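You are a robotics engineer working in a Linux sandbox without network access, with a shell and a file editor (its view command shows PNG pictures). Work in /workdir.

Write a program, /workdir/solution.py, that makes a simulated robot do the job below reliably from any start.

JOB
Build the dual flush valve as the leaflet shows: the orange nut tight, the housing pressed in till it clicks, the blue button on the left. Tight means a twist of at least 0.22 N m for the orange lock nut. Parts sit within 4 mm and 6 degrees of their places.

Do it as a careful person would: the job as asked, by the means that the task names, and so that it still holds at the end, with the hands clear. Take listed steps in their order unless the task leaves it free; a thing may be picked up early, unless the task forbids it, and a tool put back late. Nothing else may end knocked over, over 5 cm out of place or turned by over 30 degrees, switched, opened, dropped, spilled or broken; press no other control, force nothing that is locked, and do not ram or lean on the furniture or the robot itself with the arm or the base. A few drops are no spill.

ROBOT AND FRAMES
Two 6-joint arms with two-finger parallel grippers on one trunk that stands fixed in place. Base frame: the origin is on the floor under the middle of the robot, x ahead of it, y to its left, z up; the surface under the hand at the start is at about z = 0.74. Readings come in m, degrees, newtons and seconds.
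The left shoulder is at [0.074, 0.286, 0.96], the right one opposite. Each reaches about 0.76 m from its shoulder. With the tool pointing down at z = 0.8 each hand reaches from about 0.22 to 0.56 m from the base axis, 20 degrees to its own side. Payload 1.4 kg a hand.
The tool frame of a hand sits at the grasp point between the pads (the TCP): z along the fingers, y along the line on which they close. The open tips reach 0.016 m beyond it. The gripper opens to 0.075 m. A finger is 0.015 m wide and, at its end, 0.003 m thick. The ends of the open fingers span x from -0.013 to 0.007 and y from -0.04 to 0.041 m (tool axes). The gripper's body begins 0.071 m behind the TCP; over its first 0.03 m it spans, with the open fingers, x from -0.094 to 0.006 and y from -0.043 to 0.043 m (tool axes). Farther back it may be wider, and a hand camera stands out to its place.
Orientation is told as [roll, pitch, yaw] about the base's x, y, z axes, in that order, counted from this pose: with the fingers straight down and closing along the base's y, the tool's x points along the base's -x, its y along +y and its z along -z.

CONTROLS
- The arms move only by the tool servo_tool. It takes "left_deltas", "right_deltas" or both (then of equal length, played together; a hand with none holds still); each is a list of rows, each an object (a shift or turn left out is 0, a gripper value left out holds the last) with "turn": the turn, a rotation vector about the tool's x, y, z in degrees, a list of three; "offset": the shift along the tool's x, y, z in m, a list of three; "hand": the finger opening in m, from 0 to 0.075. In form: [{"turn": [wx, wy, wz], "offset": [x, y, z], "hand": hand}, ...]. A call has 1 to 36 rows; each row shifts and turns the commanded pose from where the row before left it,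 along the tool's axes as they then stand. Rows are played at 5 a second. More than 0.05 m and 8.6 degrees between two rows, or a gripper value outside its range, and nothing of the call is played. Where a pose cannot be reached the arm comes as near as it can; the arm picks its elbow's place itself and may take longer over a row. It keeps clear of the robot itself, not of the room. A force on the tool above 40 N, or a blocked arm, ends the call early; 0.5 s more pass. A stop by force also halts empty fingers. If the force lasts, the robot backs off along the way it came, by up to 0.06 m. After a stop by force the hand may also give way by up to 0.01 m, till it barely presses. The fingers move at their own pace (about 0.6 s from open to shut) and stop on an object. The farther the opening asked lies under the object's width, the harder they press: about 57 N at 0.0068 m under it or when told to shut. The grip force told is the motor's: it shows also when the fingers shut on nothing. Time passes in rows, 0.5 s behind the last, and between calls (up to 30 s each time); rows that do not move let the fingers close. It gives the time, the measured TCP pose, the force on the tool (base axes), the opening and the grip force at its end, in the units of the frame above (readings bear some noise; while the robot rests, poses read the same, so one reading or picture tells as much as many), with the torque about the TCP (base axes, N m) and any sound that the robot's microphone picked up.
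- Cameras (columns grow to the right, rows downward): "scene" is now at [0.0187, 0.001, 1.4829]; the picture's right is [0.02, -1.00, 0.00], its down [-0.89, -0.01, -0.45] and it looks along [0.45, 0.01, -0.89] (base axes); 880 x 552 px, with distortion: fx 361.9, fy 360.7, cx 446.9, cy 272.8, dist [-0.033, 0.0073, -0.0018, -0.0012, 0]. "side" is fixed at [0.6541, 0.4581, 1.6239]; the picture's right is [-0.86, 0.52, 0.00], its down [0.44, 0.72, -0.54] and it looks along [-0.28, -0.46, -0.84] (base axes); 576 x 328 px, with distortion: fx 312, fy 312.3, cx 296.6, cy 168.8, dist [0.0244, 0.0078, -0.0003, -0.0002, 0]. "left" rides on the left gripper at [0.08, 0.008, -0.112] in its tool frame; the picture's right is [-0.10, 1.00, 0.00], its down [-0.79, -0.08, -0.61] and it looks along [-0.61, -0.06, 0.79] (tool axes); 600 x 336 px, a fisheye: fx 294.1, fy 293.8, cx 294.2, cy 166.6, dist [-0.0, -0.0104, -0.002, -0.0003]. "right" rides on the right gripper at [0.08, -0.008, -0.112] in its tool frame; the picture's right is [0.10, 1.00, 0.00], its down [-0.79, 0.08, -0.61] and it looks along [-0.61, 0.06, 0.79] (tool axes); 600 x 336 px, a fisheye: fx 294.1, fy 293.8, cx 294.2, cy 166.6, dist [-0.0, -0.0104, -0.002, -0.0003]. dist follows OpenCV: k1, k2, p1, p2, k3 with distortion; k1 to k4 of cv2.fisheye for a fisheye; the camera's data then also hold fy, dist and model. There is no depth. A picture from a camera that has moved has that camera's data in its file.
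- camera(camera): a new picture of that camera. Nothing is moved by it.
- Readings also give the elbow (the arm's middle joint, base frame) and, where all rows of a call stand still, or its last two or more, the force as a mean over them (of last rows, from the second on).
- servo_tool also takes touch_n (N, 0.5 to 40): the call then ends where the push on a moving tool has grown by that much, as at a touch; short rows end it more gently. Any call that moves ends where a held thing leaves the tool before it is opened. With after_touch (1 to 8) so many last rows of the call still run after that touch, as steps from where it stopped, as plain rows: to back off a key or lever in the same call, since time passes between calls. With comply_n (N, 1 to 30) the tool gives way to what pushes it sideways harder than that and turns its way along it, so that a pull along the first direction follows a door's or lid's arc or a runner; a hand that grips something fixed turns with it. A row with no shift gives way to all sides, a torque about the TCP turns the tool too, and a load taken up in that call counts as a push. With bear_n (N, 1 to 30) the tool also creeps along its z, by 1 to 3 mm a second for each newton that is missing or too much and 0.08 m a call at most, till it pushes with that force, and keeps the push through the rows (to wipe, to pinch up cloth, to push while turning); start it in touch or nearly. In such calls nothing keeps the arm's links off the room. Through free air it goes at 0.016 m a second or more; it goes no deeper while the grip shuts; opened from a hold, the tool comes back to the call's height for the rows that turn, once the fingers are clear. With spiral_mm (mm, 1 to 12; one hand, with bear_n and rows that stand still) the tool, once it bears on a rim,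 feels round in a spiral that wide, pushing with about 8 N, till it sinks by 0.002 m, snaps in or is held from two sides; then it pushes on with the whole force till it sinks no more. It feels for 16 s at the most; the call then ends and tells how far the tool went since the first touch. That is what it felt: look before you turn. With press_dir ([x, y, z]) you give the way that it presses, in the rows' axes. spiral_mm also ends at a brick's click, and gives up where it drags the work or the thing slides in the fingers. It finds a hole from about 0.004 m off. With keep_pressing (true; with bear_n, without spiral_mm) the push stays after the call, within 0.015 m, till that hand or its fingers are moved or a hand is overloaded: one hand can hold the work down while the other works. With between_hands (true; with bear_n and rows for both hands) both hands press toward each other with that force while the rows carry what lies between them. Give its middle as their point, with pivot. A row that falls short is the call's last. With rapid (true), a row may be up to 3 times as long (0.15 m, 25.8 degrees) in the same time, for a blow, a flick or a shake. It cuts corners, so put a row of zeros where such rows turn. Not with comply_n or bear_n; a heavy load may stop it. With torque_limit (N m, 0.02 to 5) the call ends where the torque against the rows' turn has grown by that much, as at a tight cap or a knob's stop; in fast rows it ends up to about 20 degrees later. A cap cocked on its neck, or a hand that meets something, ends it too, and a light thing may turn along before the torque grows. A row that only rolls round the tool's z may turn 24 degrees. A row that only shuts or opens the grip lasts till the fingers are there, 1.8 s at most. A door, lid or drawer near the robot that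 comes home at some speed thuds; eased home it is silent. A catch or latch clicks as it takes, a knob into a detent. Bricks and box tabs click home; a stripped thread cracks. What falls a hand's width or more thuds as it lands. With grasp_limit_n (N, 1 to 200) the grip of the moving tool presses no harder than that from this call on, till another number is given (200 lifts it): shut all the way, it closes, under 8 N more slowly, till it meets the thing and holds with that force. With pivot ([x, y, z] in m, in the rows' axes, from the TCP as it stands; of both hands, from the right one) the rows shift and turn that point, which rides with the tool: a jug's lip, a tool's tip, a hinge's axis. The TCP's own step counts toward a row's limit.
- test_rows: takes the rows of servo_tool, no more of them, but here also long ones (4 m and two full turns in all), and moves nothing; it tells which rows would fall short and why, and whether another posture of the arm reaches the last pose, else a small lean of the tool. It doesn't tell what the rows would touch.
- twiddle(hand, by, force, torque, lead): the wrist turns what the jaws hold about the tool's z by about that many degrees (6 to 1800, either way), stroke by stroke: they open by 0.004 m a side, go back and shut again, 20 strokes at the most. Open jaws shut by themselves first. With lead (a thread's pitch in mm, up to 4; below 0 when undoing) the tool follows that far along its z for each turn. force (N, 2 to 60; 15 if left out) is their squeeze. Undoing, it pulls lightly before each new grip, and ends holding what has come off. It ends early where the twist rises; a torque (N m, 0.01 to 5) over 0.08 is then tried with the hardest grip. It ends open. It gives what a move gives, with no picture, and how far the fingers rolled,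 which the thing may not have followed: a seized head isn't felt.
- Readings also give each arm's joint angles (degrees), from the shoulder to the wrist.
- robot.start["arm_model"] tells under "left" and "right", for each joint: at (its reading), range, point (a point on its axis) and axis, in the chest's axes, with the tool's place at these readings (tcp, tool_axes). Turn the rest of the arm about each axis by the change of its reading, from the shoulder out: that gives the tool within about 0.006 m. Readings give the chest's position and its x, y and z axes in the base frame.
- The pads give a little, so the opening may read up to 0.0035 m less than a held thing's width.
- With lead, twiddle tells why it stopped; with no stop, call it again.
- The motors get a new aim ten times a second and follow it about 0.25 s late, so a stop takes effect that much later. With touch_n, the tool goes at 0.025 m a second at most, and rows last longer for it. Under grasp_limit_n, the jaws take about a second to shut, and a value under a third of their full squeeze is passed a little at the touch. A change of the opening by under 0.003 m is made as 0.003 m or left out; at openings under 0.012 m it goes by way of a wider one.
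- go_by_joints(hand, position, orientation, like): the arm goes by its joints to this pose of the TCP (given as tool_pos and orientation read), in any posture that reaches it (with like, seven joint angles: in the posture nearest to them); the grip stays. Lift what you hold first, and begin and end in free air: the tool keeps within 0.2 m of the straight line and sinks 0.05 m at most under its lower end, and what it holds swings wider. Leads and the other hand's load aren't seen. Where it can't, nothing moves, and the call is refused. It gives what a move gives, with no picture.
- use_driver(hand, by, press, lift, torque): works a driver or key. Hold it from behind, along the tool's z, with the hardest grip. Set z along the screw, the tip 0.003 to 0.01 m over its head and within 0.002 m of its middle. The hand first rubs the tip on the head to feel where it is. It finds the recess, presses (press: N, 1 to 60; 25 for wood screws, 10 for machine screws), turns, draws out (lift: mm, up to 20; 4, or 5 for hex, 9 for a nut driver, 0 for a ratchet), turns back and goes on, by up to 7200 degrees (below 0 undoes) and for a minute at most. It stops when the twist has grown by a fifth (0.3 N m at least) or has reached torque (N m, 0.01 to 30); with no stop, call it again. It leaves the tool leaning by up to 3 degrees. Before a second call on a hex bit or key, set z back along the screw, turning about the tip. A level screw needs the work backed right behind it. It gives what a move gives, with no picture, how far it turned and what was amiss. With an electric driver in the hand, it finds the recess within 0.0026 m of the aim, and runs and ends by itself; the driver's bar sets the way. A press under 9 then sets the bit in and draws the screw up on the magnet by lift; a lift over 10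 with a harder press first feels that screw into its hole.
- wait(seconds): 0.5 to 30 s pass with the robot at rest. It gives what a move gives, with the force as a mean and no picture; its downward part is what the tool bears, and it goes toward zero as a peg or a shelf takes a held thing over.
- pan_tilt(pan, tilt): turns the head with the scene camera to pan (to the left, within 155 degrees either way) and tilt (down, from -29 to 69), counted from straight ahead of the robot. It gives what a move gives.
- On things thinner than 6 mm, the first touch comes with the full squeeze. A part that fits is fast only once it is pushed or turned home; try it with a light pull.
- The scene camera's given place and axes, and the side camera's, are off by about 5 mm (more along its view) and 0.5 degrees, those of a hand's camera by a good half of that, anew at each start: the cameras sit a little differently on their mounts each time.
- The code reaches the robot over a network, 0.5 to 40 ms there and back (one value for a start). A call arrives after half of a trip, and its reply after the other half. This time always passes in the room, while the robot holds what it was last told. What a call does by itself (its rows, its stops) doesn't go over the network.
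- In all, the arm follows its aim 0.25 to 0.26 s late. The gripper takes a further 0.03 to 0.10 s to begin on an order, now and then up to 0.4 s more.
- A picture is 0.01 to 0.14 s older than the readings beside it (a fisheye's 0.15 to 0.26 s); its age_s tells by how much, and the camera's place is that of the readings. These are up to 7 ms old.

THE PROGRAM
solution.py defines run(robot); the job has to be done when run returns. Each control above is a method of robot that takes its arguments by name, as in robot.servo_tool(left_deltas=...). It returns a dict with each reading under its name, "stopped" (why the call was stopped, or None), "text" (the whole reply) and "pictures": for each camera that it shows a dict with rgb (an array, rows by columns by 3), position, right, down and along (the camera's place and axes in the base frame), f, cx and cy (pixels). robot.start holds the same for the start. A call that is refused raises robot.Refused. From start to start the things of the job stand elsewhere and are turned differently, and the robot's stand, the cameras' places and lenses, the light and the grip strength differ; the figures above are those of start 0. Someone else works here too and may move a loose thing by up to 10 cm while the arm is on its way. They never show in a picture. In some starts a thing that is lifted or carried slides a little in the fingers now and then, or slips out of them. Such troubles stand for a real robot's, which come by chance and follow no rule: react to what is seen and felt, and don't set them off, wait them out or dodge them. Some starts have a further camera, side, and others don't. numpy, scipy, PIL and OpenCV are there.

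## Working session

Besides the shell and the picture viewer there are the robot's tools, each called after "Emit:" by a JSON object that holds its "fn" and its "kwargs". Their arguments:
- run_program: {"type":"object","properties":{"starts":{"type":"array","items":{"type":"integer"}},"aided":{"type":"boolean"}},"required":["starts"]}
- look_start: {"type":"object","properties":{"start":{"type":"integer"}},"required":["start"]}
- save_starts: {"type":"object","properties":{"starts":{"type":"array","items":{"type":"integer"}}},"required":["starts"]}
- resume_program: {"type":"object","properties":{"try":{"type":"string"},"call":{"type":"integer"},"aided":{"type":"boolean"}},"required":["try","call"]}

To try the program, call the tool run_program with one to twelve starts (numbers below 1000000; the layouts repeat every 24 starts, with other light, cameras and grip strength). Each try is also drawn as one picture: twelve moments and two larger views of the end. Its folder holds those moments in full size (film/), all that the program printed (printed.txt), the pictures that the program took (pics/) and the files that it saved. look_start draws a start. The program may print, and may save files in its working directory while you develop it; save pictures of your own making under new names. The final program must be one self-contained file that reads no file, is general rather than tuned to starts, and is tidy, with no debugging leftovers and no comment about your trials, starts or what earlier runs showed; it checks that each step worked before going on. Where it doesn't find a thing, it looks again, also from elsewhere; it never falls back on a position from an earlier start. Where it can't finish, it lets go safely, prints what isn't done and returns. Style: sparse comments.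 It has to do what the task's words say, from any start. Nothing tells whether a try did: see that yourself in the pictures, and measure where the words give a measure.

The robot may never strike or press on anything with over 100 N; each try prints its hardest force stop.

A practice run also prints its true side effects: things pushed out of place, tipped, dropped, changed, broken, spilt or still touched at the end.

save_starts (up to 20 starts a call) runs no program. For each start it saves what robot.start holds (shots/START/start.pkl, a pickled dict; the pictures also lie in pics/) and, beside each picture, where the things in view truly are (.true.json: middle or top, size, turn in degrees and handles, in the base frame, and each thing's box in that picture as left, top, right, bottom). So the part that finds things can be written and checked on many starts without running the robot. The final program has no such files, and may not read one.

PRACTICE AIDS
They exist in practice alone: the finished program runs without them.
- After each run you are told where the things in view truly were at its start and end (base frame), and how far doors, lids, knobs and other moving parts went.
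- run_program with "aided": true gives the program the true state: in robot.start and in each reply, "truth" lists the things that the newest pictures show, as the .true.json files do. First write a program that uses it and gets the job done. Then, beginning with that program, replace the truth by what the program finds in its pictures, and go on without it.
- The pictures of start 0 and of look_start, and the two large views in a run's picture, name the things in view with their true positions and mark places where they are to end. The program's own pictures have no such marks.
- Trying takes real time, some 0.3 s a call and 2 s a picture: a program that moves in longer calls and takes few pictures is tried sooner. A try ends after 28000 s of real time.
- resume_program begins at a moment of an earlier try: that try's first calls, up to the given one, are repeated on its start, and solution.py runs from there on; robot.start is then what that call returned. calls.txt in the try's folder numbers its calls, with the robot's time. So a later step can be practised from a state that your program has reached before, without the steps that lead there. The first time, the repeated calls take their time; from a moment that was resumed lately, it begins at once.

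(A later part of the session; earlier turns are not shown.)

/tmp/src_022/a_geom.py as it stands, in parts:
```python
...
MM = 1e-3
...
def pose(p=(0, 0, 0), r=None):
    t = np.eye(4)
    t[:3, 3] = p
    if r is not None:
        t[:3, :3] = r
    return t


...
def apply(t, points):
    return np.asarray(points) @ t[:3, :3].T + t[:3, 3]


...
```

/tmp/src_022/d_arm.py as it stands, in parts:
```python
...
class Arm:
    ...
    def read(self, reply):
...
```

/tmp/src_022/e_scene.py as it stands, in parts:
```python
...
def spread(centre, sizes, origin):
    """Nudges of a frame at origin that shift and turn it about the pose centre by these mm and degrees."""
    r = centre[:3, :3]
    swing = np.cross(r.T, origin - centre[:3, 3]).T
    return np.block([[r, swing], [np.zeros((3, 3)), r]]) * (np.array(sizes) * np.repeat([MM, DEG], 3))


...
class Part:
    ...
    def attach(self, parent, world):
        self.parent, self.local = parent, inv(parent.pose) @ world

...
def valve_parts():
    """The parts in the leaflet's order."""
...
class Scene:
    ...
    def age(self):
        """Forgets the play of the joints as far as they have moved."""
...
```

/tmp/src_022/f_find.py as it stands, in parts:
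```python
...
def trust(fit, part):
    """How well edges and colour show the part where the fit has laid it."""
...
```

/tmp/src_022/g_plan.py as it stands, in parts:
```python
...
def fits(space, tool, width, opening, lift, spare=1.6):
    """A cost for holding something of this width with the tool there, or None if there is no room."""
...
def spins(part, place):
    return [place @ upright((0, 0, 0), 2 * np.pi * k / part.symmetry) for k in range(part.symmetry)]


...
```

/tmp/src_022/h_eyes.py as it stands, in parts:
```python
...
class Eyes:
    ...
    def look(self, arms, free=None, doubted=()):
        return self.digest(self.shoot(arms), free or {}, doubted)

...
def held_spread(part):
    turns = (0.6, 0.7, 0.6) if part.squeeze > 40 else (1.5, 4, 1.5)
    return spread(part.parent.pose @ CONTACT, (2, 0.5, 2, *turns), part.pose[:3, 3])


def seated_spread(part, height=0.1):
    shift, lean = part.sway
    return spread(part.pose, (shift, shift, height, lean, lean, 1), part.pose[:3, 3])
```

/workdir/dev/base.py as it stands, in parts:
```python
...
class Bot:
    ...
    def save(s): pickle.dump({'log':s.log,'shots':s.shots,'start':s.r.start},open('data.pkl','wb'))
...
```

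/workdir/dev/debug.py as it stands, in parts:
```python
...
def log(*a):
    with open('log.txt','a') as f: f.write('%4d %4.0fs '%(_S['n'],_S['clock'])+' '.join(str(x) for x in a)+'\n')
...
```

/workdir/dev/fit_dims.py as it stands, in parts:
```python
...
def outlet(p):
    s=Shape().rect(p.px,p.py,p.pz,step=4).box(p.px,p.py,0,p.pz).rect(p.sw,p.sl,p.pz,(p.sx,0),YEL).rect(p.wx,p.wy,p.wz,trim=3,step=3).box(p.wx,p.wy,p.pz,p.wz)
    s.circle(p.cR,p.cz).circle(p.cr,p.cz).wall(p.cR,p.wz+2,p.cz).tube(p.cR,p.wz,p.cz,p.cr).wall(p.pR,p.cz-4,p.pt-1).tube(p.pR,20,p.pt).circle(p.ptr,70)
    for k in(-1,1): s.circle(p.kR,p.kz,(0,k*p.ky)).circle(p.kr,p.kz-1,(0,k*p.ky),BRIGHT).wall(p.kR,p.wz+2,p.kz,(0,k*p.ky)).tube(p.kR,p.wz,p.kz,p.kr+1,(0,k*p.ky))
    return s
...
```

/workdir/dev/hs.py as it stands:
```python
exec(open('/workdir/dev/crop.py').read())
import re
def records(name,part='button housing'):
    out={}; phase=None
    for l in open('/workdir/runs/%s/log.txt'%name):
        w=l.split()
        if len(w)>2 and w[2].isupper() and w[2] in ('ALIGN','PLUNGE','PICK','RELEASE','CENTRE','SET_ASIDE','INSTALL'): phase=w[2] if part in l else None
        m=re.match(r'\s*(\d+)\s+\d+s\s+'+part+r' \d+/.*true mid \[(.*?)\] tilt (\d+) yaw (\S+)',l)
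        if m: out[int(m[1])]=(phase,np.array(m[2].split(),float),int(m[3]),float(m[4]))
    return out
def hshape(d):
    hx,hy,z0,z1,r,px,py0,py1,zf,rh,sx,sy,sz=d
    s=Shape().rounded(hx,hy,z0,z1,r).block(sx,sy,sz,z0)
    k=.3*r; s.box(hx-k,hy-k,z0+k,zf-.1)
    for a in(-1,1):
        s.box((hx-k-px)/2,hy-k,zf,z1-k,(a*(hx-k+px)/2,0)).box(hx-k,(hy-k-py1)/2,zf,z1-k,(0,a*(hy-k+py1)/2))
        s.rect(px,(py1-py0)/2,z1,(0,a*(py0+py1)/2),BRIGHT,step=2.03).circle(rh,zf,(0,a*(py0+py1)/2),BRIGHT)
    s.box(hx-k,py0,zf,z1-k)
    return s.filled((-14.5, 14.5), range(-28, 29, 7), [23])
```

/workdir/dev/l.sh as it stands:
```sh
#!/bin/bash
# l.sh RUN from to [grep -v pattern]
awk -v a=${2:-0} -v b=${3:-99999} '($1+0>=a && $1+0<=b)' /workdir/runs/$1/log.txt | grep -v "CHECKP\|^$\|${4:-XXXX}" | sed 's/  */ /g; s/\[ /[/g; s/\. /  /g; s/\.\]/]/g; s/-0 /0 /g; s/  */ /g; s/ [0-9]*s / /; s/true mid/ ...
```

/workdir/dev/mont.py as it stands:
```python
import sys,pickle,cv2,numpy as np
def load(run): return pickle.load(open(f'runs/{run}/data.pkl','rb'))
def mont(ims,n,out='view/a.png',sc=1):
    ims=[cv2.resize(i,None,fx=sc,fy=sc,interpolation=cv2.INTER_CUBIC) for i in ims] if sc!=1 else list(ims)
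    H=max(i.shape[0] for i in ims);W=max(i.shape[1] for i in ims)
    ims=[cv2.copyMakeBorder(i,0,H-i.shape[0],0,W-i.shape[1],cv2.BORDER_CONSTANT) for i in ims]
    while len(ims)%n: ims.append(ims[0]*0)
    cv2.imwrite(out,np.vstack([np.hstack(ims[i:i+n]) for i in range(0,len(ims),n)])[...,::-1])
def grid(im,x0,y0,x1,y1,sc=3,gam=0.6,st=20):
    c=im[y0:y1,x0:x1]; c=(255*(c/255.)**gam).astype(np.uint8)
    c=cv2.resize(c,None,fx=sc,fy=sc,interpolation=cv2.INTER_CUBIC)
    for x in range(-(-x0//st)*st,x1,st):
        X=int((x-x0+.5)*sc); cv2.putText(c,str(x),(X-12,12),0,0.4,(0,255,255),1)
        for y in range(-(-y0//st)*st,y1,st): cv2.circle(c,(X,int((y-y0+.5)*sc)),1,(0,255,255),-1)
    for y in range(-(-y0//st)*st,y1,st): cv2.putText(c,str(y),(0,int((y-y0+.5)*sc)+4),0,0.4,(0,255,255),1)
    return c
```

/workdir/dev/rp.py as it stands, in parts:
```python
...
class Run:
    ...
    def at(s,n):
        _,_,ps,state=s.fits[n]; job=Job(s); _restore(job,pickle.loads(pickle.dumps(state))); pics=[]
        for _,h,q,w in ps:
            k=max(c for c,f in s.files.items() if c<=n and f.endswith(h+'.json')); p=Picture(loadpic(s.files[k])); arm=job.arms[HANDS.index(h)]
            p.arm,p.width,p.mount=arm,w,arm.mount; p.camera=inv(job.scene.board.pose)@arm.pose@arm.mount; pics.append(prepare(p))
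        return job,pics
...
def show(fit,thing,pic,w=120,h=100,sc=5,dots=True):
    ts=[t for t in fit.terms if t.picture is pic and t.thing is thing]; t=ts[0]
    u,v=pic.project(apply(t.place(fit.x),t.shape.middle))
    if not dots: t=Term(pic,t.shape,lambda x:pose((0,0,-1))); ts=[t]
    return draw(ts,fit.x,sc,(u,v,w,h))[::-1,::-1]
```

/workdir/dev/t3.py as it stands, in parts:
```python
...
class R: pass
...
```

```bash
cd /workdir && W=140 dev/l.sh 022_start37 850 975 'fit \|settle' | head -70
```

```text
 854 fingers right 0.0 -> 59.2 49.7
 855 g [1.8 0.9 0.9 0.2 -0.1 0 ] [-181.8 -191.6 103 -20.3 2.5 166.5] F [-0.7 0.2 -4.1]
 856 wide button housing 0.52
 856 button housing 195/0.55/0.52 [-180.1 -191.9 105 -22.8 4.1 166.8] T [-185 -191 116] tilt 28 yaw -103.0 err [0.1 0 0.1]
 856 INSERT button housing
 856 PRESENT button housing
 856 TROUBLE it cannot be set in as it is held
 856 RECOVER button housing 
 856 SET_ASIDE button housing
 857 g [-0.1 -0.5 -0.6 -0.1 0.2 0 ] [-180.3 -192.4 139.4 -22.6 4.2 166.9] F [-0.3 0.5 -3.5]
 859 wide button housing 0.37
 859 button housing 195/0.57/0.39 [-123.4 11.1 41.9 -26.7 -30.4 -131 ] T [-129 4 52] tilt 49 yaw -42.0 err [0 0.6 -1.5]
 860 g [0.3 -0.2 0 0.3 -0.4 0.1] [-123.5 6.2 10.3 -26.3 -30 -130.6] F [-0.4 0.6 2.4]
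 860 DRIVE button housing 0.0033 
 861 g [-0.1 -0.5 -1 -0.2 0.1 0.1] [-123.9 5.9 5.7 -26 -29.7 -130.6] F [-5.7 -5.9 0.6] push 0
 862 g [-0.3 -0.2 2.7 0.2 0.4 -0.1] [-124.1 6.2 4.9 -25.9 -29.9 -131 ] F [1.4 2.7 5.8] push 0
 863 LET_GO button housing 0.0800
 864 fingers right 77.2 -> 75.0 0.1
 865 g [-0.5 -0.5 -4.2 -0.3 0.1 0 ] F [-0.2 -0.2 -3.3]
 865 INSTALL button housing 
 865 FETCH button housing
 865 PICK button housing left [[0.28 0.03 0.78] az -131 t 16] 0.0600
 869 wide button housing 0.43
 869 button housing 211/0.50/0.50 [-118.5 13.7 4.5 -28.8 -31.4 -129.5] T [-123 8 12] tilt 0 yaw -42.0 err [-1.6 -0.9 0.5]
 870 g [-1.2 1.3 -2.5 0.4 0.3 0.1] F [1.2 0.9 2.7]
 871 wide button housing 0.44
 871 button housing 226/0.40/0.33 [-120.9 13.5 7.6 -28 -31.8 -129.1] T [-123 8 12] tilt 0 yaw -42.0 err [-3.8 -1.2 3.7]
 872 g [-1.1 1.8 -0.9 0.1 -0.1 0.1] F [1.4 1.4 2.8]
 873 wide button housing 0.39
 873 button housing 153/0.41/0.34 [-122.2 15.4 8.4 -28.8 -33.5 -127.9] T [-123 8 12] tilt 0 yaw -42.0 err [-5.3 0.3 4.1]
 875 fingers left 0.0 -> 59.6 50.0
 876 g [2.5 0.8 -1.7 0.5 0.3 0.2] [-119.9 16.5 116.7 -28.5 -33.9 -128 ] F [-0.6 -0.4 -2.7]
 877 wide button housing 0.32
 877 button housing 134/0.32/0.27 [-120.9 14 114.1 -28.2 -33.5 -128.3] T [-125 9 120] tilt 0 yaw -42.0 err [-1.8 -2.1 1.9]
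 877 INSERT button housing
 877 PRESENT button housing
 879 OBSERVE button housing 
 880 THREAD button housing 0.1515 0.1440
 880 ALIGN button housing 0.1515
 882 wide button housing 0.26
 882 wide bridge 0.47
 882 button housing 306/0.26/0.25 [3.5 4 184.8 0.6 -1.1 -0.6] T [-2 3 191] tilt 49 yaw 86.0 err [5.6 0.8 5.9]
 882 bridge 412/0.47/0.47 [0.7 1.6 140.6 0.2 0.2 0.1] T [0 0 146] tilt 0 yaw -90.0 err [0.7 1.6 0.1]
 883 g [-0.3 -1.1 -0.9 0.1 0.3 -0.2] [0.6 0.4 169.6 0.3 -0.1 -0.1] F [0.8 -0.2 2.6]
 885 wide button housing 0.23
 885 button housing 307/0.26/0.25 [2 1.7 169 -0.1 0 0.3] T [-3 1 175] tilt 50 yaw 87.0 err [4.9 0.7 6.1]
 885 bridge 412/0.45/0.45 [0.7 0.9 140.6 0.8 0.1 0.4] T [0 0 146] tilt 0 yaw -90.0 err [0.8 1 0.1]
 886 g [1.8 -1.7 3.9 -0.6 -0.7 -0.1] [3 -1.1 161.4 -0.7 0.6 0.4] F [1.2 0.2 3.5]
 898 wide button housing 0.25
 898 button housing 294/0.22/0.21 [4.2 2 161.6 -1.5 -0.3 2.1] T [-1 2 167] tilt 51 yaw 89.0 err [4.9 -0.1 6.7]
 898 bridge 396/0.33/0.33 [2.4 0.9 140.5 0.6 0.1 1 ] T [4 1 147] tilt 7 yaw -88.0 err [-1.5 -0.1 -1 ]
 910 SIGHT left False
 910 MEND left 0.29 False
 910 wide button housing 0.29
 910 wide bridge 0.34
 910 button housing 271/0.30/0.28 [-9.1 -3.7 160.7 -1 0.1 0.4] T [0 -3 166] tilt 49 yaw 89.0 err [-9.3 -0.7 6.8]
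 910 bridge 405/0.35/0.35 [3 -3.1 140.2 -5.6 -0.3 5.5] T [2 -2 147] tilt 8 yaw -85.0 err [0.5 -1.2 -1.3]
 922 wide button housing 0.28
 922 wide bridge 0.43
 922 button housing 327/0.27/0.23 [4 -5.6 156.9 -5.1 2.2 5.1] T [13 -2 168] tilt 52 yaw 94.0 err [-10.1 -3.1 0.9]
 922 bridge 384/0.45/0.45 [9.4 -7.5 140.4 -1.5 1 -2.2] T [10 -4 147] tilt 3 yaw -93.0 err [-0.8 -3.4 -1.1]
 934 wide button housing 0.43
 934 button housing 294/0.40/0.38 [13.3 -9.1 138.7 -1 1.7 -2.9] T [19 -8 167] tilt 50 yaw 86.0 err [-5.9 -0.8 -16.2]
 934 bridge 182/0.49/0.49 [12.2 -7.5 140.5 -0.8 0.7 -2.5] T [12 -6 146] tilt 6 yaw -93.0 err [0.1 -1.4 0 ]
 946 wide bridge 0.48
 946 button housing 419/0.37/0.35 [14.4 -6.8 152.8 -3.2 2.7 -2.5] T [15 -7 180] tilt 52 yaw 86.0 err [-1.3 0.8 -15.2]
 946 bridge 283/0.49/0.49 [3 0 140.8 2.6 0 -2.6] T [3 -1 147] tilt 2 yaw -93.0 err [0.2 1 -0.7]
 958 button housing 425/0.36/0.35 [-0.2 -0.2 154.4 -2.3 0.5 -2.6] T [5 -1 181] tilt 50 yaw 85.0 err [-5.7 0.9 -14.5]
 958 bridge 323/0.46/0.46 [3.1 -0.3 140.8 2.7 0 -2.6] T [3 -1 147] tilt 2 yaw -93.0 err [0.3 0.7 -0.7]
 968 aligned [-0.1 -0.5 3.7 -0.7 -3.3 0.9]
```

```bash
cd /workdir && grep -n "INSTALL button housing" runs/022_start37/log.txt | head -2; W=160 dev/l.sh 022_start37 800 854 'fit \|settle' | head -50
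```

```text
983: 707 1350s INSTALL button housing 
990: 708 1358s INSTALL button housing 
 841 search button housing 1 0.33 [-184 -194 -7] 19s
 841 red seal [-0.2 -0.2 30.8 -0.2 -0.1 -15 ] T [0 0 38] tilt 0 yaw 64.0 err [-0.3 -0.2 0.2]
 841 overflow tube [0.7 0.3 45.8 -0.7 0.1 -60.1] T [0 0 86] tilt 0 yaw 154.0 err [0.2 0.4 -0.2]
 841 green float [1.1 0.4 51.5 0.1 -0.1 -60 ] T [0 0 62] tilt 0 yaw -155.0 err [1.1 0.4 -0.5]
 841 blue float [0.3 -0.1 71.5 0.4 -0.3 -29.9] T [0 1 87] tilt 0 yaw 13.0 err [0.4 -1.2 -0.5]
 841 cage [0.7 0.6 35.6 -0.1 0.1 -15.8] T [0 1 77] tilt 0 yaw -60.0 err [0.6 -0.4 -0.4]
 841 orange nut [0.1 -0.2 23.9 0 0.1 -75.1] T [0 0 33] tilt 0 yaw -96.0 err [0.1 -0.1 0.4]
 841 left leg [-0.3 45.1 18.9 0.3 -0.6 30 ] T [0 45 87] tilt 0 yaw -57.0 err [0.2 -0.6 -0.1]
 841 right leg [0.2 -44.8 19 -1.8 -1.2 45.1] T [0 -45 87] tilt 0 yaw -46.0 err [-2 -1.2 -0.1]
 841 bridge [1.2 0.8 140.6 0.2 0 -0.8] T [1 1 146] tilt 0 yaw -90.0 err [0.2 -0.2 0.1]
 841 button housing [-184 -193.8 -6.9 -17.3 2.2 165.5] T [-187 -193 5] tilt 28 yaw -104.0 err [-0.7 -0.3 -0.4]
 841 blue button [-2 -107.3 0 0 0 66.1] T [-3 -108 24] tilt 0 yaw -114.0 err [1 0.7 0 ]
 841 green button [61.8 -205.3 0 0 0 53 ] T [61 -205 24] tilt 0 yaw -36.0 err [0.8 -0.3 0 ]
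 841 FETCH button housing
 841 PICK button housing right [[0.22 -0.17 0.77] az -14 t -20] 0.0600
 843 wide button housing 0.42
 843 button housing 238/0.45/0.29 [-187.8 -193 -6.4 -15.1 2.7 165.8] T [-187 -193 5] tilt 28 yaw -104.0 err [-4 0.5 0.3]
 844 g [-3.3 -2.4 -1.9 -0.6 0.4 -0.3] F [-0.8 -1.8 3 ]
 845 wide button housing 0.45
 845 button housing 238/0.48/0.45 [-184.9 -192.2 -8.8 -16.6 2 166.1] T [-187 -193 5] tilt 28 yaw -104.0 err [-1.4 1.2 -2.2]
 846 g [-0.8 -1 -0.3 -0.1 0.3 -0.1] F [0.4 -1 2.3]
 847 wide button housing 0.38
 847 button housing 238/0.47/0.38 [-183.6 -192.4 -7.9 -20.2 2.7 166.5] T [-187 -193 5] tilt 28 yaw -104.0 err [-0.9 1.2 -1.6]
 854 fingers right 0.0 -> 59.2 49.7
```

```bash
cd /workdir && cat dev/tries.py; python dev/tries.py 022 bridge
```

```text
"""Per insertion try: alignment at the plunge, guides, and the first look afterwards."""
import sys,re,glob
run,name=sys.argv[1],sys.argv[2]
for d in sorted(glob.glob('/workdir/runs/%s_start*'%run)):
    L=[re.sub(r' +',' ',l) for l in open(d+'/log.txt')]; cur=None; last={}
    for i,l in enumerate(L):
        m=re.match(r' ?(\d+) \S+ ([a-z ]+) \d+/\S+ (\[.*?\])(.*)',l)
        if m: last[m[2]]=(m[3],m[4].replace('true mid','T').strip())
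        if 'ALIGN ' in l: cur=l.split('ALIGN ')[1].strip()
        if ' aligned ' in l and cur.startswith(name):
            key=[k for k in last if cur.startswith(k)][0]; pre=dict(last)
            post=next((x for x in L[i:] if re.match(r' ?\d+ \S+ %s \d+/'%key,x)),'')
            post=re.search(r'(\[.*?\])',post); 
            g={'bridge':['left leg','right leg'],'button h':['bridge']}.get(name,['button housing'] if 'button' in name else [])
            print(d.split('start')[1],l.split()[0],'al',l.split('aligned')[1].strip(),'| e',pre[key][1].split('err')[-1],'|',' '.join(pre[k][0]+(pre[k][1].split('err')[-1] if len(g)==1 else '') for k in g if k in pre),'=>',post and post[1])
24 762 al [ 0.9 0.5 3.4 0.7 -0.8 -0.6] | e  [ 0.4 0.2 -0.1] | [ 0. 45. 19. -1.5 -0.1 45.2] [ -0.2 -45.2 19. 0.3 -0. 29.9] => [ 4.3 0.3 141.7 -0.7 -0. 179.8]
26 748 al [ 0.8 0.3 6.7 0.4 1.4 -0. ] | e  [0.1 0.6 0.2] | [-0.1 45.2 19. 0.4 0.2 29.9] [ -0.1 -45.2 19. -1.1 0. 30.2] => [ -3.5 2.8 141.7 0.6 -0.4 -1.3]
27 728 al [0.2 0.7 7.1 0.2 0.1 0.2] | e  [ 0.8 -0.4 0.6] | [-0.2 44.8 19. -1.3 1. 30.3] [ -0.2 -45. 19. 0.3 -0.1 45.1] => [ 1.2 -0.1 148.9 -0.2 7. -179.7]
28 736 al [ 0.3 -0.2 3.9 0.1 0.2 0.5] | e  [-0.3 0.4 0.4] | [ 0.2 45.2 19. 1.2 0.2 30.1] [ -0.2 -45.1 19. -0. 0.2 45. ] => [ 1.2 3.2 150.2 -0.7 -6.4 179.8]
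29 728 al [ 0.5 -0.4 5.4 -0.6 -0.6 -0. ] | e  [0.5 1.2 0.9] | [-0.2 45.1 19. 0.2 0.3 30.1] [ -0.2 -45.2 18.9 0.1 0.2 30.2] => [ 3.6 2.6 150. 1.2 8. -179.1]
31 727 al [ 0. 0.4 5.8 0.1 0.7 -0.5] | e  [1. 0.2 0.1] | [-0. 45.2 18.9 0.6 0.2 15. ] [ 0.2 -44.8 18.9 0.2 -0.1 30. ] => [ 1. -0.7 141.6 -0.6 -0.2 -179.7]
37 678 al [ 0.9 -1. 6.4 -0. -0.1 -0. ] | e  [0.7 0.7 0.9] | [-0.2 45. 18.9 0.4 0.6 30. ] [ 0.2 -44.8 19. -1.5 -0.2 45.1] => [ 5.9 -5.7 150.4 -2.1 6.1 -1.1]
41 758 al [ 0.6 -0.3 5.1 -0.9 0. 0.4] | e  [ 0.2 -0.2 0.6] | [ 0.2 45.2 19. -0.1 0.5 29.9] [ -0.2 -45.2 19. -0.2 0.4 30.1] => [ 3.8 2.1 148.9 -1.1 8. -0. ]
42 747 al [ 0.4 0.2 5.3 -1.2 2.4 0.3] | e  [ 0.4 -0.5 -0.3] | [-0.2 45.2 19. 0.6 0.3 30. ] [ -0. -45.2 18.9 0.1 0.2 30. ] => [ 2.1 -0.6 141.6 -0.5 -0.3 179.6]
43 742 al [ 0. -0.5 6.7 0.8 1.5 0.8] | e  [0.7 0.4 0.2] | [ 0.2 44.8 18.9 0.5 0.8 30.1] [ -0.2 -45. 19. -0.9 0.1 30.2] => [ -0.5 1.6 142.1 0. 0.7 -0.5]
44 939 al [ 0.4 -0.2 4.7 -1.1 -0. -0.1] | e  [-0.1 0.6 0.2] | [ 0.2 44.9 19. 0.4 0.4 29.9] [ -0.2 -45. 19. 0.1 0.1 30.1] => [ -2.1 -0.4 141. 1. 0.2 -0. ]
47 704 al [ 0.6 0.3 4.4 0. 0.1 -0.5] | e  [0.5 0.9 0.9] | [ 0.2 45.2 19. -0.4 0.5 29.9] [ -0. -45.2 19. 0.2 -0. 45.1] => [ 1.8 0.3 141.8 -0.7 0.2 180. ]
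```

```bash
cd /workdir && for s in 27 28 37 24; do n=$(python dev/tries.py 022 bridge | awk -v s=$s '$1==s{print $2}' | head -1); echo "== $s $n"; W=130 dev/l.sh 022_start$s $((n-12)) $n 'settle\|wide\| g \|glide' | tail -9; done
```

```text
== 27 728
 720 bridge 342/0.42/0.39 [-1.5 1.1 160.6 0.3 0 -176.4] T [-2 1 166] tilt 2 yaw -87.0 err [0.6 0.1 0.1]
 720 left leg 63/0.46/0.42 [-0.2 44.8 19 -1.5 1.2 30.3] T [0 44 87] tilt 0 yaw -60.0 err [-1.9 2.3 -0.1]
 720 right leg 124/0.43/0.43 [-0.2 -45 19 0.3 -0.1 45.1] T [-1 -45 87] tilt 0 yaw -45.0 err [1.2 -0.2 0 ]
 728 fit l B348/0.51 O0/0.00 r B92/0.73 O111/0.54 z 1.7 zp 0.3
 728 bridge 342/0.44/0.40 [-1.2 1.6 162.1 0.1 -0.2 -177.5] T [-2 2 167] tilt 3 yaw -88.0 err [0.8 -0.4 0.6]
 728 left leg 81/0.47/0.44 [-0.2 44.8 19 -1.3 1 30.3] T [0 44 87] tilt 0 yaw -60.0 err [-1.8 2 -0.1]
 728 right leg 138/0.42/0.42 [-0.2 -45 19 0.3 -0.1 45.1] T [-1 -45 87] tilt 0 yaw -45.0 err [1.1 -0.2 0 ]
 728 aligned [0.2 0.7 7.1 0.2 0.1 0.2]
 728 PLUNGE bridge 0.1550
== 28 736
 730 bridge 358/0.48/0.43 [2.1 -1.8 169.6 1.8 0.3 179.4] T [3 -2 175] tilt 0 yaw -91.0 err [-0.7 0.2 0.1]
 730 left leg 86/0.43/0.40 [0.2 45.2 19 0.7 0.2 30.1] T [0 45 87] tilt 0 yaw -60.0 err [1.1 0.5 0 ]
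 730 right leg 159/0.35/0.35 [-0.2 -45.1 19 -0.1 -0.1 45 ] T [0 -45 87] tilt 0 yaw -45.0 err [-0.3 -0.2 0 ]
 736 fit l B390/0.56 O0/0.00 r B104/0.86 O24/0.70 z 0.6 zp 0.6
 736 bridge 358/0.49/0.44 [1.6 0.4 158.9 0.2 -0.1 178.4] T [2 0 164] tilt 2 yaw -92.0 err [-0.3 0.4 0.4]
 736 left leg 65/0.48/0.41 [0.2 45.2 19 1.2 0.2 30.1] T [0 45 87] tilt 0 yaw -60.0 err [1.6 0.5 0 ]
 736 right leg 118/0.42/0.42 [-0.2 -45.1 19 0 0.2 45 ] T [0 -45 87] tilt 0 yaw -45.0 err [-0.2 0.2 0 ]
 736 aligned [0.3 -0.2 3.9 0.1 0.2 0.5]
 736 PLUNGE bridge 0.1550
== 37 678
 670 bridge 359/0.50/0.49 [0.3 -0.2 161.1 -0.2 0 -2.3] T [0 -1 166] tilt 2 yaw -92.0 err [0.3 0.8 0.6]
 670 left leg 131/0.45/0.45 [-0.2 45 19 0.4 0.6 30 ] T [0 45 87] tilt 0 yaw -60.0 err [0.2 0.7 0 ]
 670 right leg 84/0.54/0.54 [0.2 -44.8 19 -1.5 -0.3 45.1] T [0 -45 87] tilt 0 yaw -45.0 err [-1.6 -0.1 0 ]
 678 fit l B297/0.52 O78/0.60 r B68/0.89 O0/0.00 z 0.7 zp 0.2
 678 bridge 359/0.50/0.50 [-0.3 -0.3 161.4 -0.1 0 -2.6] T [-1 -1 166] tilt 2 yaw -93.0 err [0.7 0.7 0.9]
 678 left leg 131/0.46/0.46 [-0.2 45 18.9 0.4 0.6 30 ] T [0 45 87] tilt 0 yaw -60.0 err [0.3 0.8 -0.1]
 678 right leg 84/0.52/0.52 [0.2 -44.8 19 -1.5 -0.2 45.1] T [0 -45 87] tilt 0 yaw -45.0 err [-1.6 0 0 ]
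 678 aligned [0.9 -1 6.4 0 -0.1 0 ]
 678 PLUNGE bridge 0.1550
== 24 762
 754 bridge 348/0.54/0.47 [0.3 0.5 159 -1.2 -0.6 -178.3] T [0 0 164] tilt 2 yaw 92.0 err [0.2 0.4 0.5]
 754 left leg 71/0.63/0.58 [0 45 19 -1.2 0 45.2] T [0 45 87] tilt 0 yaw -45.0 err [-1.5 -0.1 0 ]
 754 right leg 114/0.52/0.47 [-0.2 -45.2 19 0.2 0 29.9] T [0 -45 87] tilt 0 yaw -60.0 err [0 -0.2 0 ]
 762 fit l B402/0.62 O0/0.00 r B104/0.84 O20/0.80 z 2.1 zp 0.3
 762 bridge 348/0.55/0.46 [-0.5 0.3 158.4 -0.8 -0.7 -178.1] T [-1 0 164] tilt 2 yaw 92.0 err [0.4 0.2 -0.1]
 762 left leg 67/0.61/0.57 [0 45 19 -1.5 -0.1 45.2] T [0 45 87] tilt 0 yaw -45.0 err [-1.7 -0.1 -0.1]
 762 right leg 112/0.51/0.49 [-0.2 -45.2 19 0.3 0 29.9] T [0 -45 87] tilt 0 yaw -60.0 err [0.2 -0.2 0 ]
 762 aligned [0.9 0.5 3.4 0.7 -0.8 -0.6]
 762 PLUNGE bridge 0.1550
```

View /workdir/runs/022_start27/o0728.jpg

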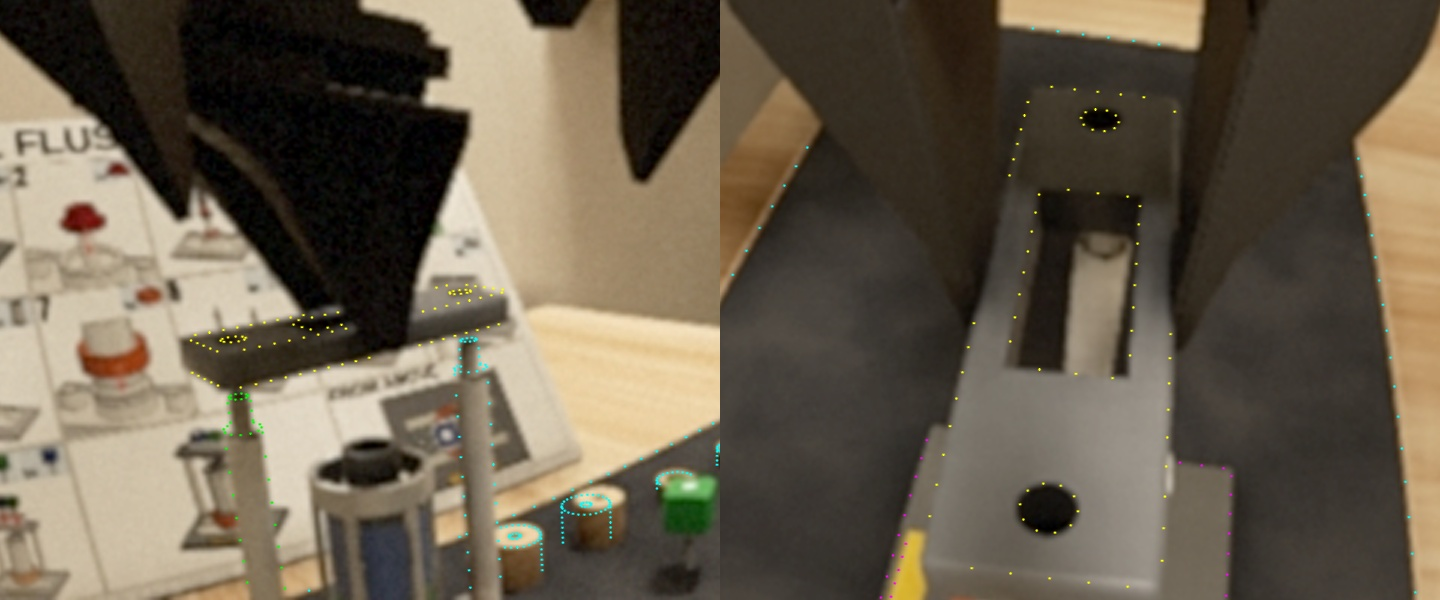

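```bash
cd /workdir && W=130 dev/l.sh 022_start27 700 745 'settle\|wide\|fit ' | head -48
```

```text
 700 g [-2.5 0 -2.4 -0.1 0.7 0 ] F [-0.7 -0.2 3.2]
 701 bridge 188/0.55/0.55 [-103.2 -282.9 0.3 0 0 106.1] T [-103 -282 5] tilt 0 yaw -164.0 err [-0.2 -0.9 0.8]
 702 g [-2 0 -1.3 -0.1 0.4 -0.2] F [0 0.7 2.7]
 703 bridge 188/0.54/0.54 [-103.1 -283 0.4 0 0 106.2] T [-103 -282 5] tilt 0 yaw -164.0 err [-0.1 -1 0.9]
 707 fingers right 0.0 -> 31.3 21.6
 708 g [-0.1 -0.7 2.8 0 -0.4 -0.3] [-102.9 -284.3 113.2 -0.4 0 105.9] F [0.4 -0.1 -3.3]
 709 bridge 159/0.48/0.48 [-104.3 -284.6 114.3 0.3 -0.1 106.1] T [-103 -284 118] tilt 0 yaw -164.0 err [-1.3 -0.7 1.8]
 709 INSERT bridge
 709 PRESENT bridge
 710 OBSERVE bridge 
 711 THREAD bridge 0.1550 0.1406
 711 ALIGN bridge 0.1550
 713 bridge 346/0.42/0.32 [0.1 1.9 192 0.6 -0.9 179.5] T [-1 2 197] tilt 1 yaw -91.0 err [1.1 -0.2 0.5]
 713 left leg 79/0.42/0.42 [-0.2 44.8 19 -2.1 1.4 30.3] T [0 44 87] tilt 0 yaw -60.0 err [-2.6 2.5 -0.1]
 713 right leg 164/0.39/0.39 [-0.2 -45 19 0.3 0.1 45.1] T [-1 -45 87] tilt 0 yaw -45.0 err [1.1 0.1 0 ]
 714 g [-1 -0.4 -6.3 -0.5 0.8 -0.3] [-3.1 1.5 167.7 0.8 0.5 -176.9] F [7.4 4.9 1.2]
 716 bridge 343/0.42/0.37 [-4.8 1.7 166.2 2.4 0.4 -176.9] T [-5 2 171] tilt 0 yaw -87.0 err [0.5 -0.3 0.7]
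 716 left leg 80/0.44/0.41 [-0.2 44.8 19 -2 1.4 30.3] T [0 44 87] tilt 0 yaw -60.0 err [-2.6 2.5 -0.1]
 716 right leg 139/0.40/0.40 [-0.2 -45 19 0.2 -0.1 45.1] T [-1 -45 87] tilt 0 yaw -45.0 err [1 -0.1 0 ]
 717 g [0.8 -0.6 -4 -0.3 0.3 0.2] [-1.2 1.2 157 0.3 0.3 -176.6] F [9.9 7.7 1.7]
 720 bridge 342/0.42/0.39 [-1.5 1.1 160.6 0.3 0 -176.4] T [-2 1 166] tilt 2 yaw -87.0 err [0.6 0.1 0.1]
 720 left leg 63/0.46/0.42 [-0.2 44.8 19 -1.5 1.2 30.3] T [0 44 87] tilt 0 yaw -60.0 err [-1.9 2.3 -0.1]
 720 right leg 124/0.43/0.43 [-0.2 -45 19 0.3 -0.1 45.1] T [-1 -45 87] tilt 0 yaw -45.0 err [1.2 -0.2 0 ]
 728 bridge 342/0.44/0.40 [-1.2 1.6 162.1 0.1 -0.2 -177.5] T [-2 2 167] tilt 3 yaw -88.0 err [0.8 -0.4 0.6]
 728 left leg 81/0.47/0.44 [-0.2 44.8 19 -1.3 1 30.3] T [0 44 87] tilt 0 yaw -60.0 err [-1.8 2 -0.1]
 728 right leg 138/0.42/0.42 [-0.2 -45 19 0.3 -0.1 45.1] T [-1 -45 87] tilt 0 yaw -45.0 err [1.1 -0.2 0 ]
 728 aligned [0.2 0.7 7.1 0.2 0.1 0.2]
 728 PLUNGE bridge 0.1550
 730 plunged [-0.4 2.8 154 0.5 0.3 -177.5] F [-8.3 -6.9 0.5]
 730 DRIVE bridge 0.1406 
 731 g [0.4 0.1 4.7 0 -0.3 0.1] [-0.5 0.7 155.2 -0.3 0 -178.3] F [8.7 6 2.8] push 0
 732 g [-2.7 -2.1 -1.6 -0.6 0.4 -0.2] [-3.8 -1.4 150.1 0.4 0.6 -178.4] F [0.4 -0.7 5.1] push 3
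 733 g [-0.9 -1.6 3.8 -0.3 0.1 -0.1] [-1.5 -1.2 150.3 0.1 0.3 -179.1] F [0.6 -0.2 4.5] push 0
 734 g [-1.9 -2.8 0.8 -0.6 0.4 -0.1] [-2.5 -2.4 147.7 0.4 0.6 -179.1] F [-1.1 -2.2 5.3] push 3
 735 g [0.1 -0.5 3 0 0 -0.1] [-0.3 -0.2 147.2 0 0 -179.6] F [1.2 1 7.1] push 3
 736 g [1.2 0.7 2.7 0.2 -0.4 0 ] [0.9 0.9 146.4 -0.4 -0.2 -179.5] F [-0.1 0.2 10.1] push 6
 739 bridge 316/0.39/0.37 [1.2 -0.1 148.9 -0.2 7 -179.7] T [0 1 154] tilt 8 yaw -90.0 err [1.2 -0.4 0.3]
 739 left leg 49/0.42/0.42 [-0.2 44.8 19 -0.9 1.8 30.3] T [0 45 87] tilt 1 yaw -59.0 err [-1.3 2 -0.1]
 739 right leg 105/0.40/0.40 [-0.2 -45 19 0.4 -0.5 45.1] T [-1 -46 87] tilt 1 yaw -45.0 err [1.3 0.4 0 ]
 739 CENTRE bridge 
 740 g [2.9 -1.1 5.8 -0.2 -0.9 -0.2] [2.4 -0.2 154.6 -0.9 0.2 -179.2] F [7.4 6.1 3.1]
 745 bridge 337/0.40/0.35 [-0.2 -0.3 149.9 0.2 5.7 -179.5] T [-1 1 155] tilt 7 yaw -90.0 err [0.8 -0.8 0.4]
 745 left leg 28/0.48/0.45 [-0.2 44.8 19 -1 1.5 30.3] T [-1 45 87] tilt 0 yaw -59.0 err [-0.4 1.6 -0.1]
 745 right leg 105/0.41/0.41 [-0.2 -45 19 0 -0.7 45.1] T [-1 -46 87] tilt 1 yaw -45.0 err [0.8 0.1 0 ]
```

```bash
cd /workdir && cat dev/seq.py; cat dev/vis.py | head -20; ls runs/022_start27 | grep -v '^o0\|^ck' ; ls runs/022_start27/pics | head -8
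```

```text
"""Replays the tracking of one part: seq.py INDEX run..."""
exec(open('/workdir/dev/hs.py').read())
def seq(name,idx,verbose=True,stop=('PLUNGE','SET_ASIDE','RELEASE','CENTRE'),most=9):
    R=Run(name); pn=valve_parts()[idx].name; rec=records(name,pn); local=None; held=False; out=[]; k=0; last=None
    for n,(ph,T,tilt,yaw) in rec.items():
        if ph not in('PICK','ALIGN') or n not in R.fits: local=None; held=False; continue
        job,pics=R.at(n); p=job.parts[idx]; isheld=p.parent in job.arms
        if local is None:
            if isheld or p.parent is not job.scene.board: continue
            local=p.local; k=0
        if isheld and not held:
            pj,pp=last; arm=pj.arms[job.arms.index(p.parent)]
            c=[r for r in R.rec if r[0]=='cmd' and r[2]==arm.hand and lastn<r[1]<n and abs(r[7]-p.parent.width)<3*MM][0]
            arm.q=c[4]; local=inv(arm.pose)@pp.pose; local[1,3]-=(local@pose((0,0,p.grips[0][0]*MM)))[1,3]; mech=local.copy()
        if held and not isheld: local=p.local; k=0
        held=isheld; p.local=local; k+=1
        if k>most: continue
        free={p:held_spread(p) if held else lying_spread(p)}
        if len(pics)>1: free.update({g:seated_spread(g) for g in p.guides})
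        before=p.pose; miss=job.digest(pics,free,[p] if DOUBT else []); local=p.local; last=job,p; lastn=n
        fit=job.scene.fit(pics,{p:free[p]*.01},0)
        e=apply(inv(job.scene.outlet.pose)@p.pose,p.shape.middle)/MM-T
        out.append('%s%d %s t%.0f/%d %.2f%s'%(ph[0] if not held or ph!='PICK' else 'L',n,str(e.round(1)).replace('  ',' '),lean_of(p.pose)/DEG,tilt,trust(fit,p),' MISS' if miss else '')+(' m%.0f d%s'%(lean_of(p.parent.pose@mech)/DEG,str((gap(p.local@pose((0,0,.02)),mech@pose((0,0,.02)))/np.repeat([MM,DEG],3)).round(0).astype(int)).replace('  ',' ')) if held else ''))
        if held: ALL.append((*e,lean_of(p.pose)/DEG-tilt,trust(fit,p)))
    if verbose: print(name,'\n   '.join(o for o in out if o[0]!='P' or 'MISS' in o),flush=True)
ALL=[]; DOUBT=1
if __name__=='__main__':
    for r in sys.argv[2:]: seq('021_start'+r,int(sys.argv[1]),most=7)
    a=np.array(ALL); print('med',np.median(a,0),'rms',np.sqrt((a**2).mean(0)))
import sys,glob,pickle,json,time
sys.path+=['/workdir/dev','/workdir']
from mont import *
for _f in sorted(glob.glob('/workdir/src/[a-z]_*.py')): exec(compile(open(_f).read(),_f,'exec'))
np.set_printoptions(precision=2,suppress=True,linewidth=200)
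def draw(terms,x,sc=3,crop=None,gam=0.7):
    pic=terms[0].picture
    im=(255*(np.asarray(pic.data['rgb'])/255.)**gam).astype(np.uint8)
    im=cv2.resize(im,None,fx=sc,fy=sc,interpolation=cv2.INTER_CUBIC)
    for k,t in enumerate(terms):
        if not t.sample(x): continue
        for u,v in t.pixels: cv2.circle(im,(int(((u+.5)*sc-.5)*16),int(((v+.5)*sc-.5)*16)),int(9 if sc>2 else 6),[(0,255,255),(255,0,255),(255,255,0),(0,255,0)][k%4],-1,cv2.LINE_AA,4)
    if crop is not None:
        u,v,w,h=crop; u=int(np.clip(u-w//2,0,im.shape[1]/sc-w)*sc); v=int(np.clip(v-h//2,0,im.shape[0]/sc-h)*sc)
        im=im[v:v+int(h*sc),u:u+int(w*sc)]
    return im
def read_pose(r,h): return pose(r[h+'_tool_pos'],Rotation.from_euler('xyz',r[h+'_orientation'],degrees=True).as_matrix()@DOWN)
class DimTerm(Term):
    def __init__(s,pic,make,place,cols,dcols,**k):
        Term.__init__(s,pic,None,place,**k); s.make=make; s.cols=cols; s.dcols=dcols
calls.txt
film
film.png
log.txt
o1002.jpg
o1005.jpg
o1009.jpg
o1013.jpg
o1017.jpg
pics
printed.txt
rec.pkl
solution.py
000_left.json
000_left.png
000_right.json
000_right.png
000_scene.json
000_scene.png
000_side.json
000_side.png
```

```bash
cd /workdir && cat > dev/seq2.py <<'EOF'
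"""Replays the looks of ALIGN phases from the state before each look. looks(run, idx) yields n, job, pics, truth{name:(mid,tilt,yaw)}, phase"""
exec(open('/workdir/dev/rp.py').read())
import re
def table(name):
    out={}; ph=None
    for l in open('/workdir/runs/%s/log.txt'%name):
        m=re.match(r'\s*(\d+)\s+\S+ ([A-Z_]+) ([a-z ]*)',l)
        if m and m[2] not in('CHECKPOINT','REPLY','TROUBLE','RESET','DONE'): ph=(m[2],m[3].strip())
        m=re.match(r'\s*(\d+)\s+\S+\s+([a-z ]+) \d+/\S+ \[.*?\] true mid \[(.*?)\] tilt (\S+) yaw (\S+)',l)
        if m: out.setdefault(int(m[1]),[ph,{}])[1][m[2]]=(np.array(m[3].split(),float),float(m[4]),float(m[5]))
    return out
def before(R,n):
    """job with the Kalman state before look n, arms as at n; and its pictures"""
    job,pics=R.at(n); prev=max(k for k in R.fits if k<n-1); d=R.fits[prev][3]
    job.scene.state[:]=d['state']; job.scene.cov=d['cov'].copy()
    for a,x in zip(job.arms,d['arms']): a.q_seen=x['q_seen']
    job.scene.age(); all_=job.scene.anchors+job.scene.parts
    for p,(i,l,pr) in zip(job.parts,d['parts']):
        if i is not None and all_[i] is p.parent: p.local=l.copy()
    return job,pics
def mid(job,p): return apply(inv(job.scene.outlet.pose)@p.pose,p.shape.middle)/MM
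def F(v): return '['+' '.join('%.1f'%x for x in v)+']'
EOF
cat > /tmp/r1.py <<'EOF'
exec(open('/workdir/dev/seq2.py').read())
idx=int(sys.argv[1]); ALL=[]
for s in sys.argv[2:]:
    name='022_start'+s; R=Run(name); T=table(name); pn=valve_parts()[idx].name; k=0
    ns=[n for n,(ph,t) in T.items() if ph==('ALIGN',pn) and n in R.fits]
    for n in ns[:7]:
        job,pics=before(R,n); sc=job.scene; p=job.parts[idx]; t=T[n][1]
        if not all(g.name in t for g in p.guides) or pn not in t: continue
        res=[]
        for mode in (0,1):
            free={p:held_spread(p)}
            for g in p.guides:
                if mode:
                    seat=sc.outlet.pose@g.seat; g.attach(sc.outlet,max(spins(g,seat),key=lambda m:m[:3,0]@g.pose[:3,0]))
                    free[g]=spread(g.pose,(.15,.15,.1,.1,.1,.1) if 'leg' in g.name else (.4,.4,.1,.2,.2,.4),g.pose[:3,3])
                else: free[g]=seated_spread(g)
            fit=sc.fit(pics,free); back=inv(fit.poses[sc.outlet])
            e=lambda q:apply(back@fit.poses[q],q.shape.middle)/MM-t[q.name][0]
            res.append((fit.score,np.mean([trust(fit,g) for g in p.guides]),e(p)-np.mean([e(g) for g in p.guides],0)))
        ALL.append(np.r_[res[0][2],res[1][2]])
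        print(s,n,'loose %.0f %.2f %s'%(*res[0][:2],F(res[0][2])),'| rest %+.0f %+.2f %s'%(res[1][0]-res[0][0],res[1][1]-res[0][1],F(res[1][2])),'| T',' '.join(F(t[g.name][0][:2])+' t%d'%t[g.name][1] for g in p.guides),flush=True)
a=np.array(ALL); print('med',np.median(a,0),'rms',np.sqrt((a**2).mean(0)))
EOF
(python /tmp/r1.py 9 24 26 27 29 31 > /tmp/o1 2>&1 &  python /tmp/r1.py 9 42 43 44 47 > /tmp/o2 2>&1; wait); cat /tmp/o1 /tmp/o2
```

```text
24 802 loose 541 0.50 [-1.0 1.0 0.3] | rest -7 -0.00 [-0.9 1.0 0.3] | T [0.0 0.0] t0
24 805 loose 545 0.49 [-1.0 0.4 0.2] | rest -15 -0.04 [-0.7 0.4 0.2] | T [0.0 0.0] t0
24 809 loose 513 0.43 [-1.1 0.9 0.4] | rest -15 -0.08 [-0.1 0.8 0.4] | T [0.0 0.0] t0
24 813 loose 518 0.46 [-1.5 0.3 0.1] | rest -16 -0.07 [-0.6 0.2 0.2] | T [0.0 0.0] t0
24 824 loose 543 0.48 [-0.7 0.0 0.0] | rest -16 -0.06 [-0.2 0.1 0.0] | T [0.0 0.0] t0
24 829 loose 512 0.46 [-0.7 0.8 0.1] | rest -15 -0.09 [0.1 0.7 0.1] | T [0.0 0.0] t0
24 835 loose 508 0.44 [-1.2 0.2 -0.3] | rest -14 -0.08 [-0.4 0.2 -0.2] | T [0.0 0.0] t0
26 791 loose 591 0.43 [0.4 0.1 0.1] | rest -5 -0.01 [1.3 0.1 -0.1] | T [1.0 0.0] t0
26 794 loose 581 0.43 [-0.2 -0.2 -0.0] | rest -10 -0.02 [0.5 -0.1 -0.2] | T [1.0 0.0] t0
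26 798 loose 544 0.42 [-0.7 -0.3 -0.0] | rest -10 -0.04 [-0.0 -0.1 -0.2] | T [1.0 0.0] t0
26 801 loose 548 0.43 [-0.8 -0.8 0.3] | rest -10 -0.04 [-0.3 -0.6 0.1] | T [1.0 0.0] t0
26 811 loose 509 0.20 [-10.5 0.1 -0.4] | rest +53 +0.21 [-0.3 0.2 -0.3] | T [-1.0 1.0] t0
26 823 loose 549 0.44 [-1.8 0.8 0.4] | rest -2 -0.01 [-1.6 0.9 0.3] | T [-1.0 1.0] t0
26 835 loose 543 0.46 [-1.4 0.7 -0.2] | rest -5 -0.02 [-1.0 0.8 -0.3] | T [-1.0 1.0] t0
27 828 loose 447 0.37 [-0.3 -0.5 -0.5] | rest -7 -0.02 [-0.4 -0.4 -0.5] | T [-1.0 0.0] t0
27 831 loose 426 0.37 [-0.8 0.3 -0.4] | rest -12 -0.03 [-1.0 0.4 -0.4] | T [-1.0 0.0] t0
27 841 loose 411 0.37 [-0.1 -0.3 -0.7] | rest -11 -0.05 [-0.3 -0.2 -0.6] | T [-1.0 0.0] t0
27 851 loose 420 0.38 [-0.8 0.2 0.1] | rest -14 -0.05 [-1.0 0.3 0.2] | T [-1.0 0.0] t0
27 855 loose 423 0.39 [-0.7 -0.2 -0.6] | rest -10 -0.04 [-0.9 -0.0 -0.5] | T [-1.0 0.0] t0
29 773 loose 420 0.43 [0.3 -0.7 0.1] | rest -10 -0.04 [0.3 -0.2 -0.0] | T [0.0 0.0] t0
29 776 loose 427 0.43 [-0.1 -1.0 0.2] | rest -13 -0.05 [-0.2 -0.2 0.1] | T [0.0 0.0] t0
29 788 loose 411 0.44 [-0.3 -0.8 -0.2] | rest -16 -0.05 [-0.3 -0.4 -0.3] | T [0.0 0.0] t0
29 797 loose 405 0.45 [-0.2 -0.6 0.0] | rest -16 -0.05 [-0.1 -0.4 0.0] | T [0.0 0.0] t0
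29 803 loose 412 0.45 [0.1 -0.2 -0.5] | rest -19 -0.08 [0.4 0.2 -0.6] | T [0.0 0.0] t0
29 810 loose 422 0.46 [-0.6 -0.5 -0.2] | rest -17 -0.05 [-0.4 -0.4 -0.3] | T [0.0 0.0] t0
31 768 loose 565 0.46 [-0.0 -0.0 -0.5] | rest -6 -0.02 [0.2 -0.1 -0.5] | T [0.0 0.0] t0
31 771 loose 557 0.45 [-0.4 0.4 0.0] | rest -3 -0.00 [-0.4 0.4 -0.1] | T [0.0 0.0] t0
31 784 loose 550 0.43 [-0.3 -0.3 0.0] | rest -4 -0.01 [-0.1 -0.2 -0.0] | T [0.0 0.0] t0
med [-0.68  0.    0.02 -0.3   0.08 -0.08] rms [2.14 0.54 0.31 0.63 0.45 0.32]
42 788 loose 547 0.41 [0.2 -0.3 -0.2] | rest -1 -0.00 [0.2 -0.3 -0.2] | T [0.0 0.0] t0
42 791 loose 507 0.36 [0.6 -0.0 -0.1] | rest -6 -0.01 [0.7 -0.1 -0.2] | T [0.0 0.0] t0
42 804 loose 505 0.40 [0.5 0.5 -1.3] | rest -8 -0.02 [0.5 0.4 -1.4] | T [0.0 0.0] t0
42 816 loose 527 0.43 [0.5 -0.3 -1.0] | rest -8 -0.03 [0.5 -0.2 -1.1] | T [0.0 0.0] t0
42 822 loose 510 0.41 [0.6 -0.7 -0.8] | rest -9 -0.03 [0.5 -0.6 -0.8] | T [0.0 0.0] t0
42 831 loose 512 0.41 [0.8 -0.3 -1.0] | rest -14 -0.05 [1.0 -0.3 -1.1] | T [1.0 0.0] t0
42 836 loose 518 0.43 [1.0 -0.6 -0.8] | rest -15 -0.05 [1.0 -0.7 -0.8] | T [1.0 0.0] t0
43 790 loose 523 0.45 [0.8 -0.2 1.0] | rest -8 -0.03 [0.7 -0.1 1.0] | T [0.0 0.0] t0
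43 793 loose 533 0.46 [-0.1 -0.8 1.2] | rest -5 -0.00 [-0.2 -0.7 1.1] | T [0.0 0.0] t0
43 799 loose 498 0.46 [0.0 -0.7 1.1] | rest -2 -0.01 [-0.2 -0.6 1.1] | T [0.0 0.0] t0
43 811 loose 495 0.45 [-0.5 -0.2 0.6] | rest -3 -0.00 [-0.8 -0.1 0.6] | T [0.0 0.0] t0
43 822 loose 501 0.45 [-1.0 -0.1 1.2] | rest -3 -0.01 [-0.8 -0.1 1.1] | T [0.0 0.0] t0
43 827 loose 495 0.47 [-1.6 -0.7 0.7] | rest -2 -0.00 [-1.5 -0.6 0.6] | T [0.0 0.0] t0
43 839 loose 490 0.46 [-1.3 0.1 0.3] | rest -2 -0.00 [-1.2 0.2 0.2] | T [0.0 0.0] t0
44 970 loose 497 0.44 [0.1 -0.7 -0.1] | rest -5 -0.02 [0.2 -0.6 0.0] | T [0.0 -1.0] t0
44 973 loose 499 0.45 [-0.8 -0.3 -0.1] | rest -12 -0.04 [-0.6 -0.2 -0.0] | T [0.0 -1.0] t0
44 979 loose 440 0.45 [-0.7 -0.6 -0.2] | rest -3 -0.01 [-0.8 -0.5 -0.3] | T [0.0 -1.0] t0
47 741 loose 456 0.45 [0.4 0.1 -0.2] | rest +4 -0.03 [0.8 0.3 -0.2] | T [0.0 0.0] t0
47 744 loose 479 0.49 [-0.6 0.3 0.3] | rest -6 -0.03 [-0.4 0.5 0.3] | T [0.0 0.0] t0
47 751 loose 444 0.44 [-0.3 -0.0 0.4] | rest -7 -0.02 [0.1 0.1 0.4] | T [0.0 0.0] t0
med [ 0.03 -0.3  -0.07  0.19 -0.23 -0.01] rms [0.74 0.46 0.75 0.72 0.42 0.75]
```

```bash
cd /workdir && cat > /tmp/r2.py <<'EOF'
exec(open('/workdir/dev/seq2.py').read())
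rows=[]
for s,n in (('24',813),('29',803)):
    R=Run('022_start'+s); job,pics=before(R,n); sc=job.scene; p=job.parts[9]; g=job.parts[8]
    seat=sc.outlet.pose@g.seat; g.attach(sc.outlet,max(spins(g,seat),key=lambda m:m[:3,0]@g.pose[:3,0]))
    fit=sc.fit(pics,{p:held_spread(p),g:spread(g.pose,(.4,.4,.1,.2,.2,.4),g.pose[:3,3])})
    ims=[]
    for pic in pics:
        own=pic.arm is p.parent; w,h,k=(120,120,4) if own else (120,120,4)
        if own: w,h,k=160,160,3
        ims+=[show(fit,g,pic,w,h,k),show(fit,g,pic,w,h,k,False)]
    rows.append(np.hstack(ims))
Image.fromarray(np.vstack(rows)).save('/tmp/a.png')
EOF
python /tmp/r2.py
```

```text
(no output)
```

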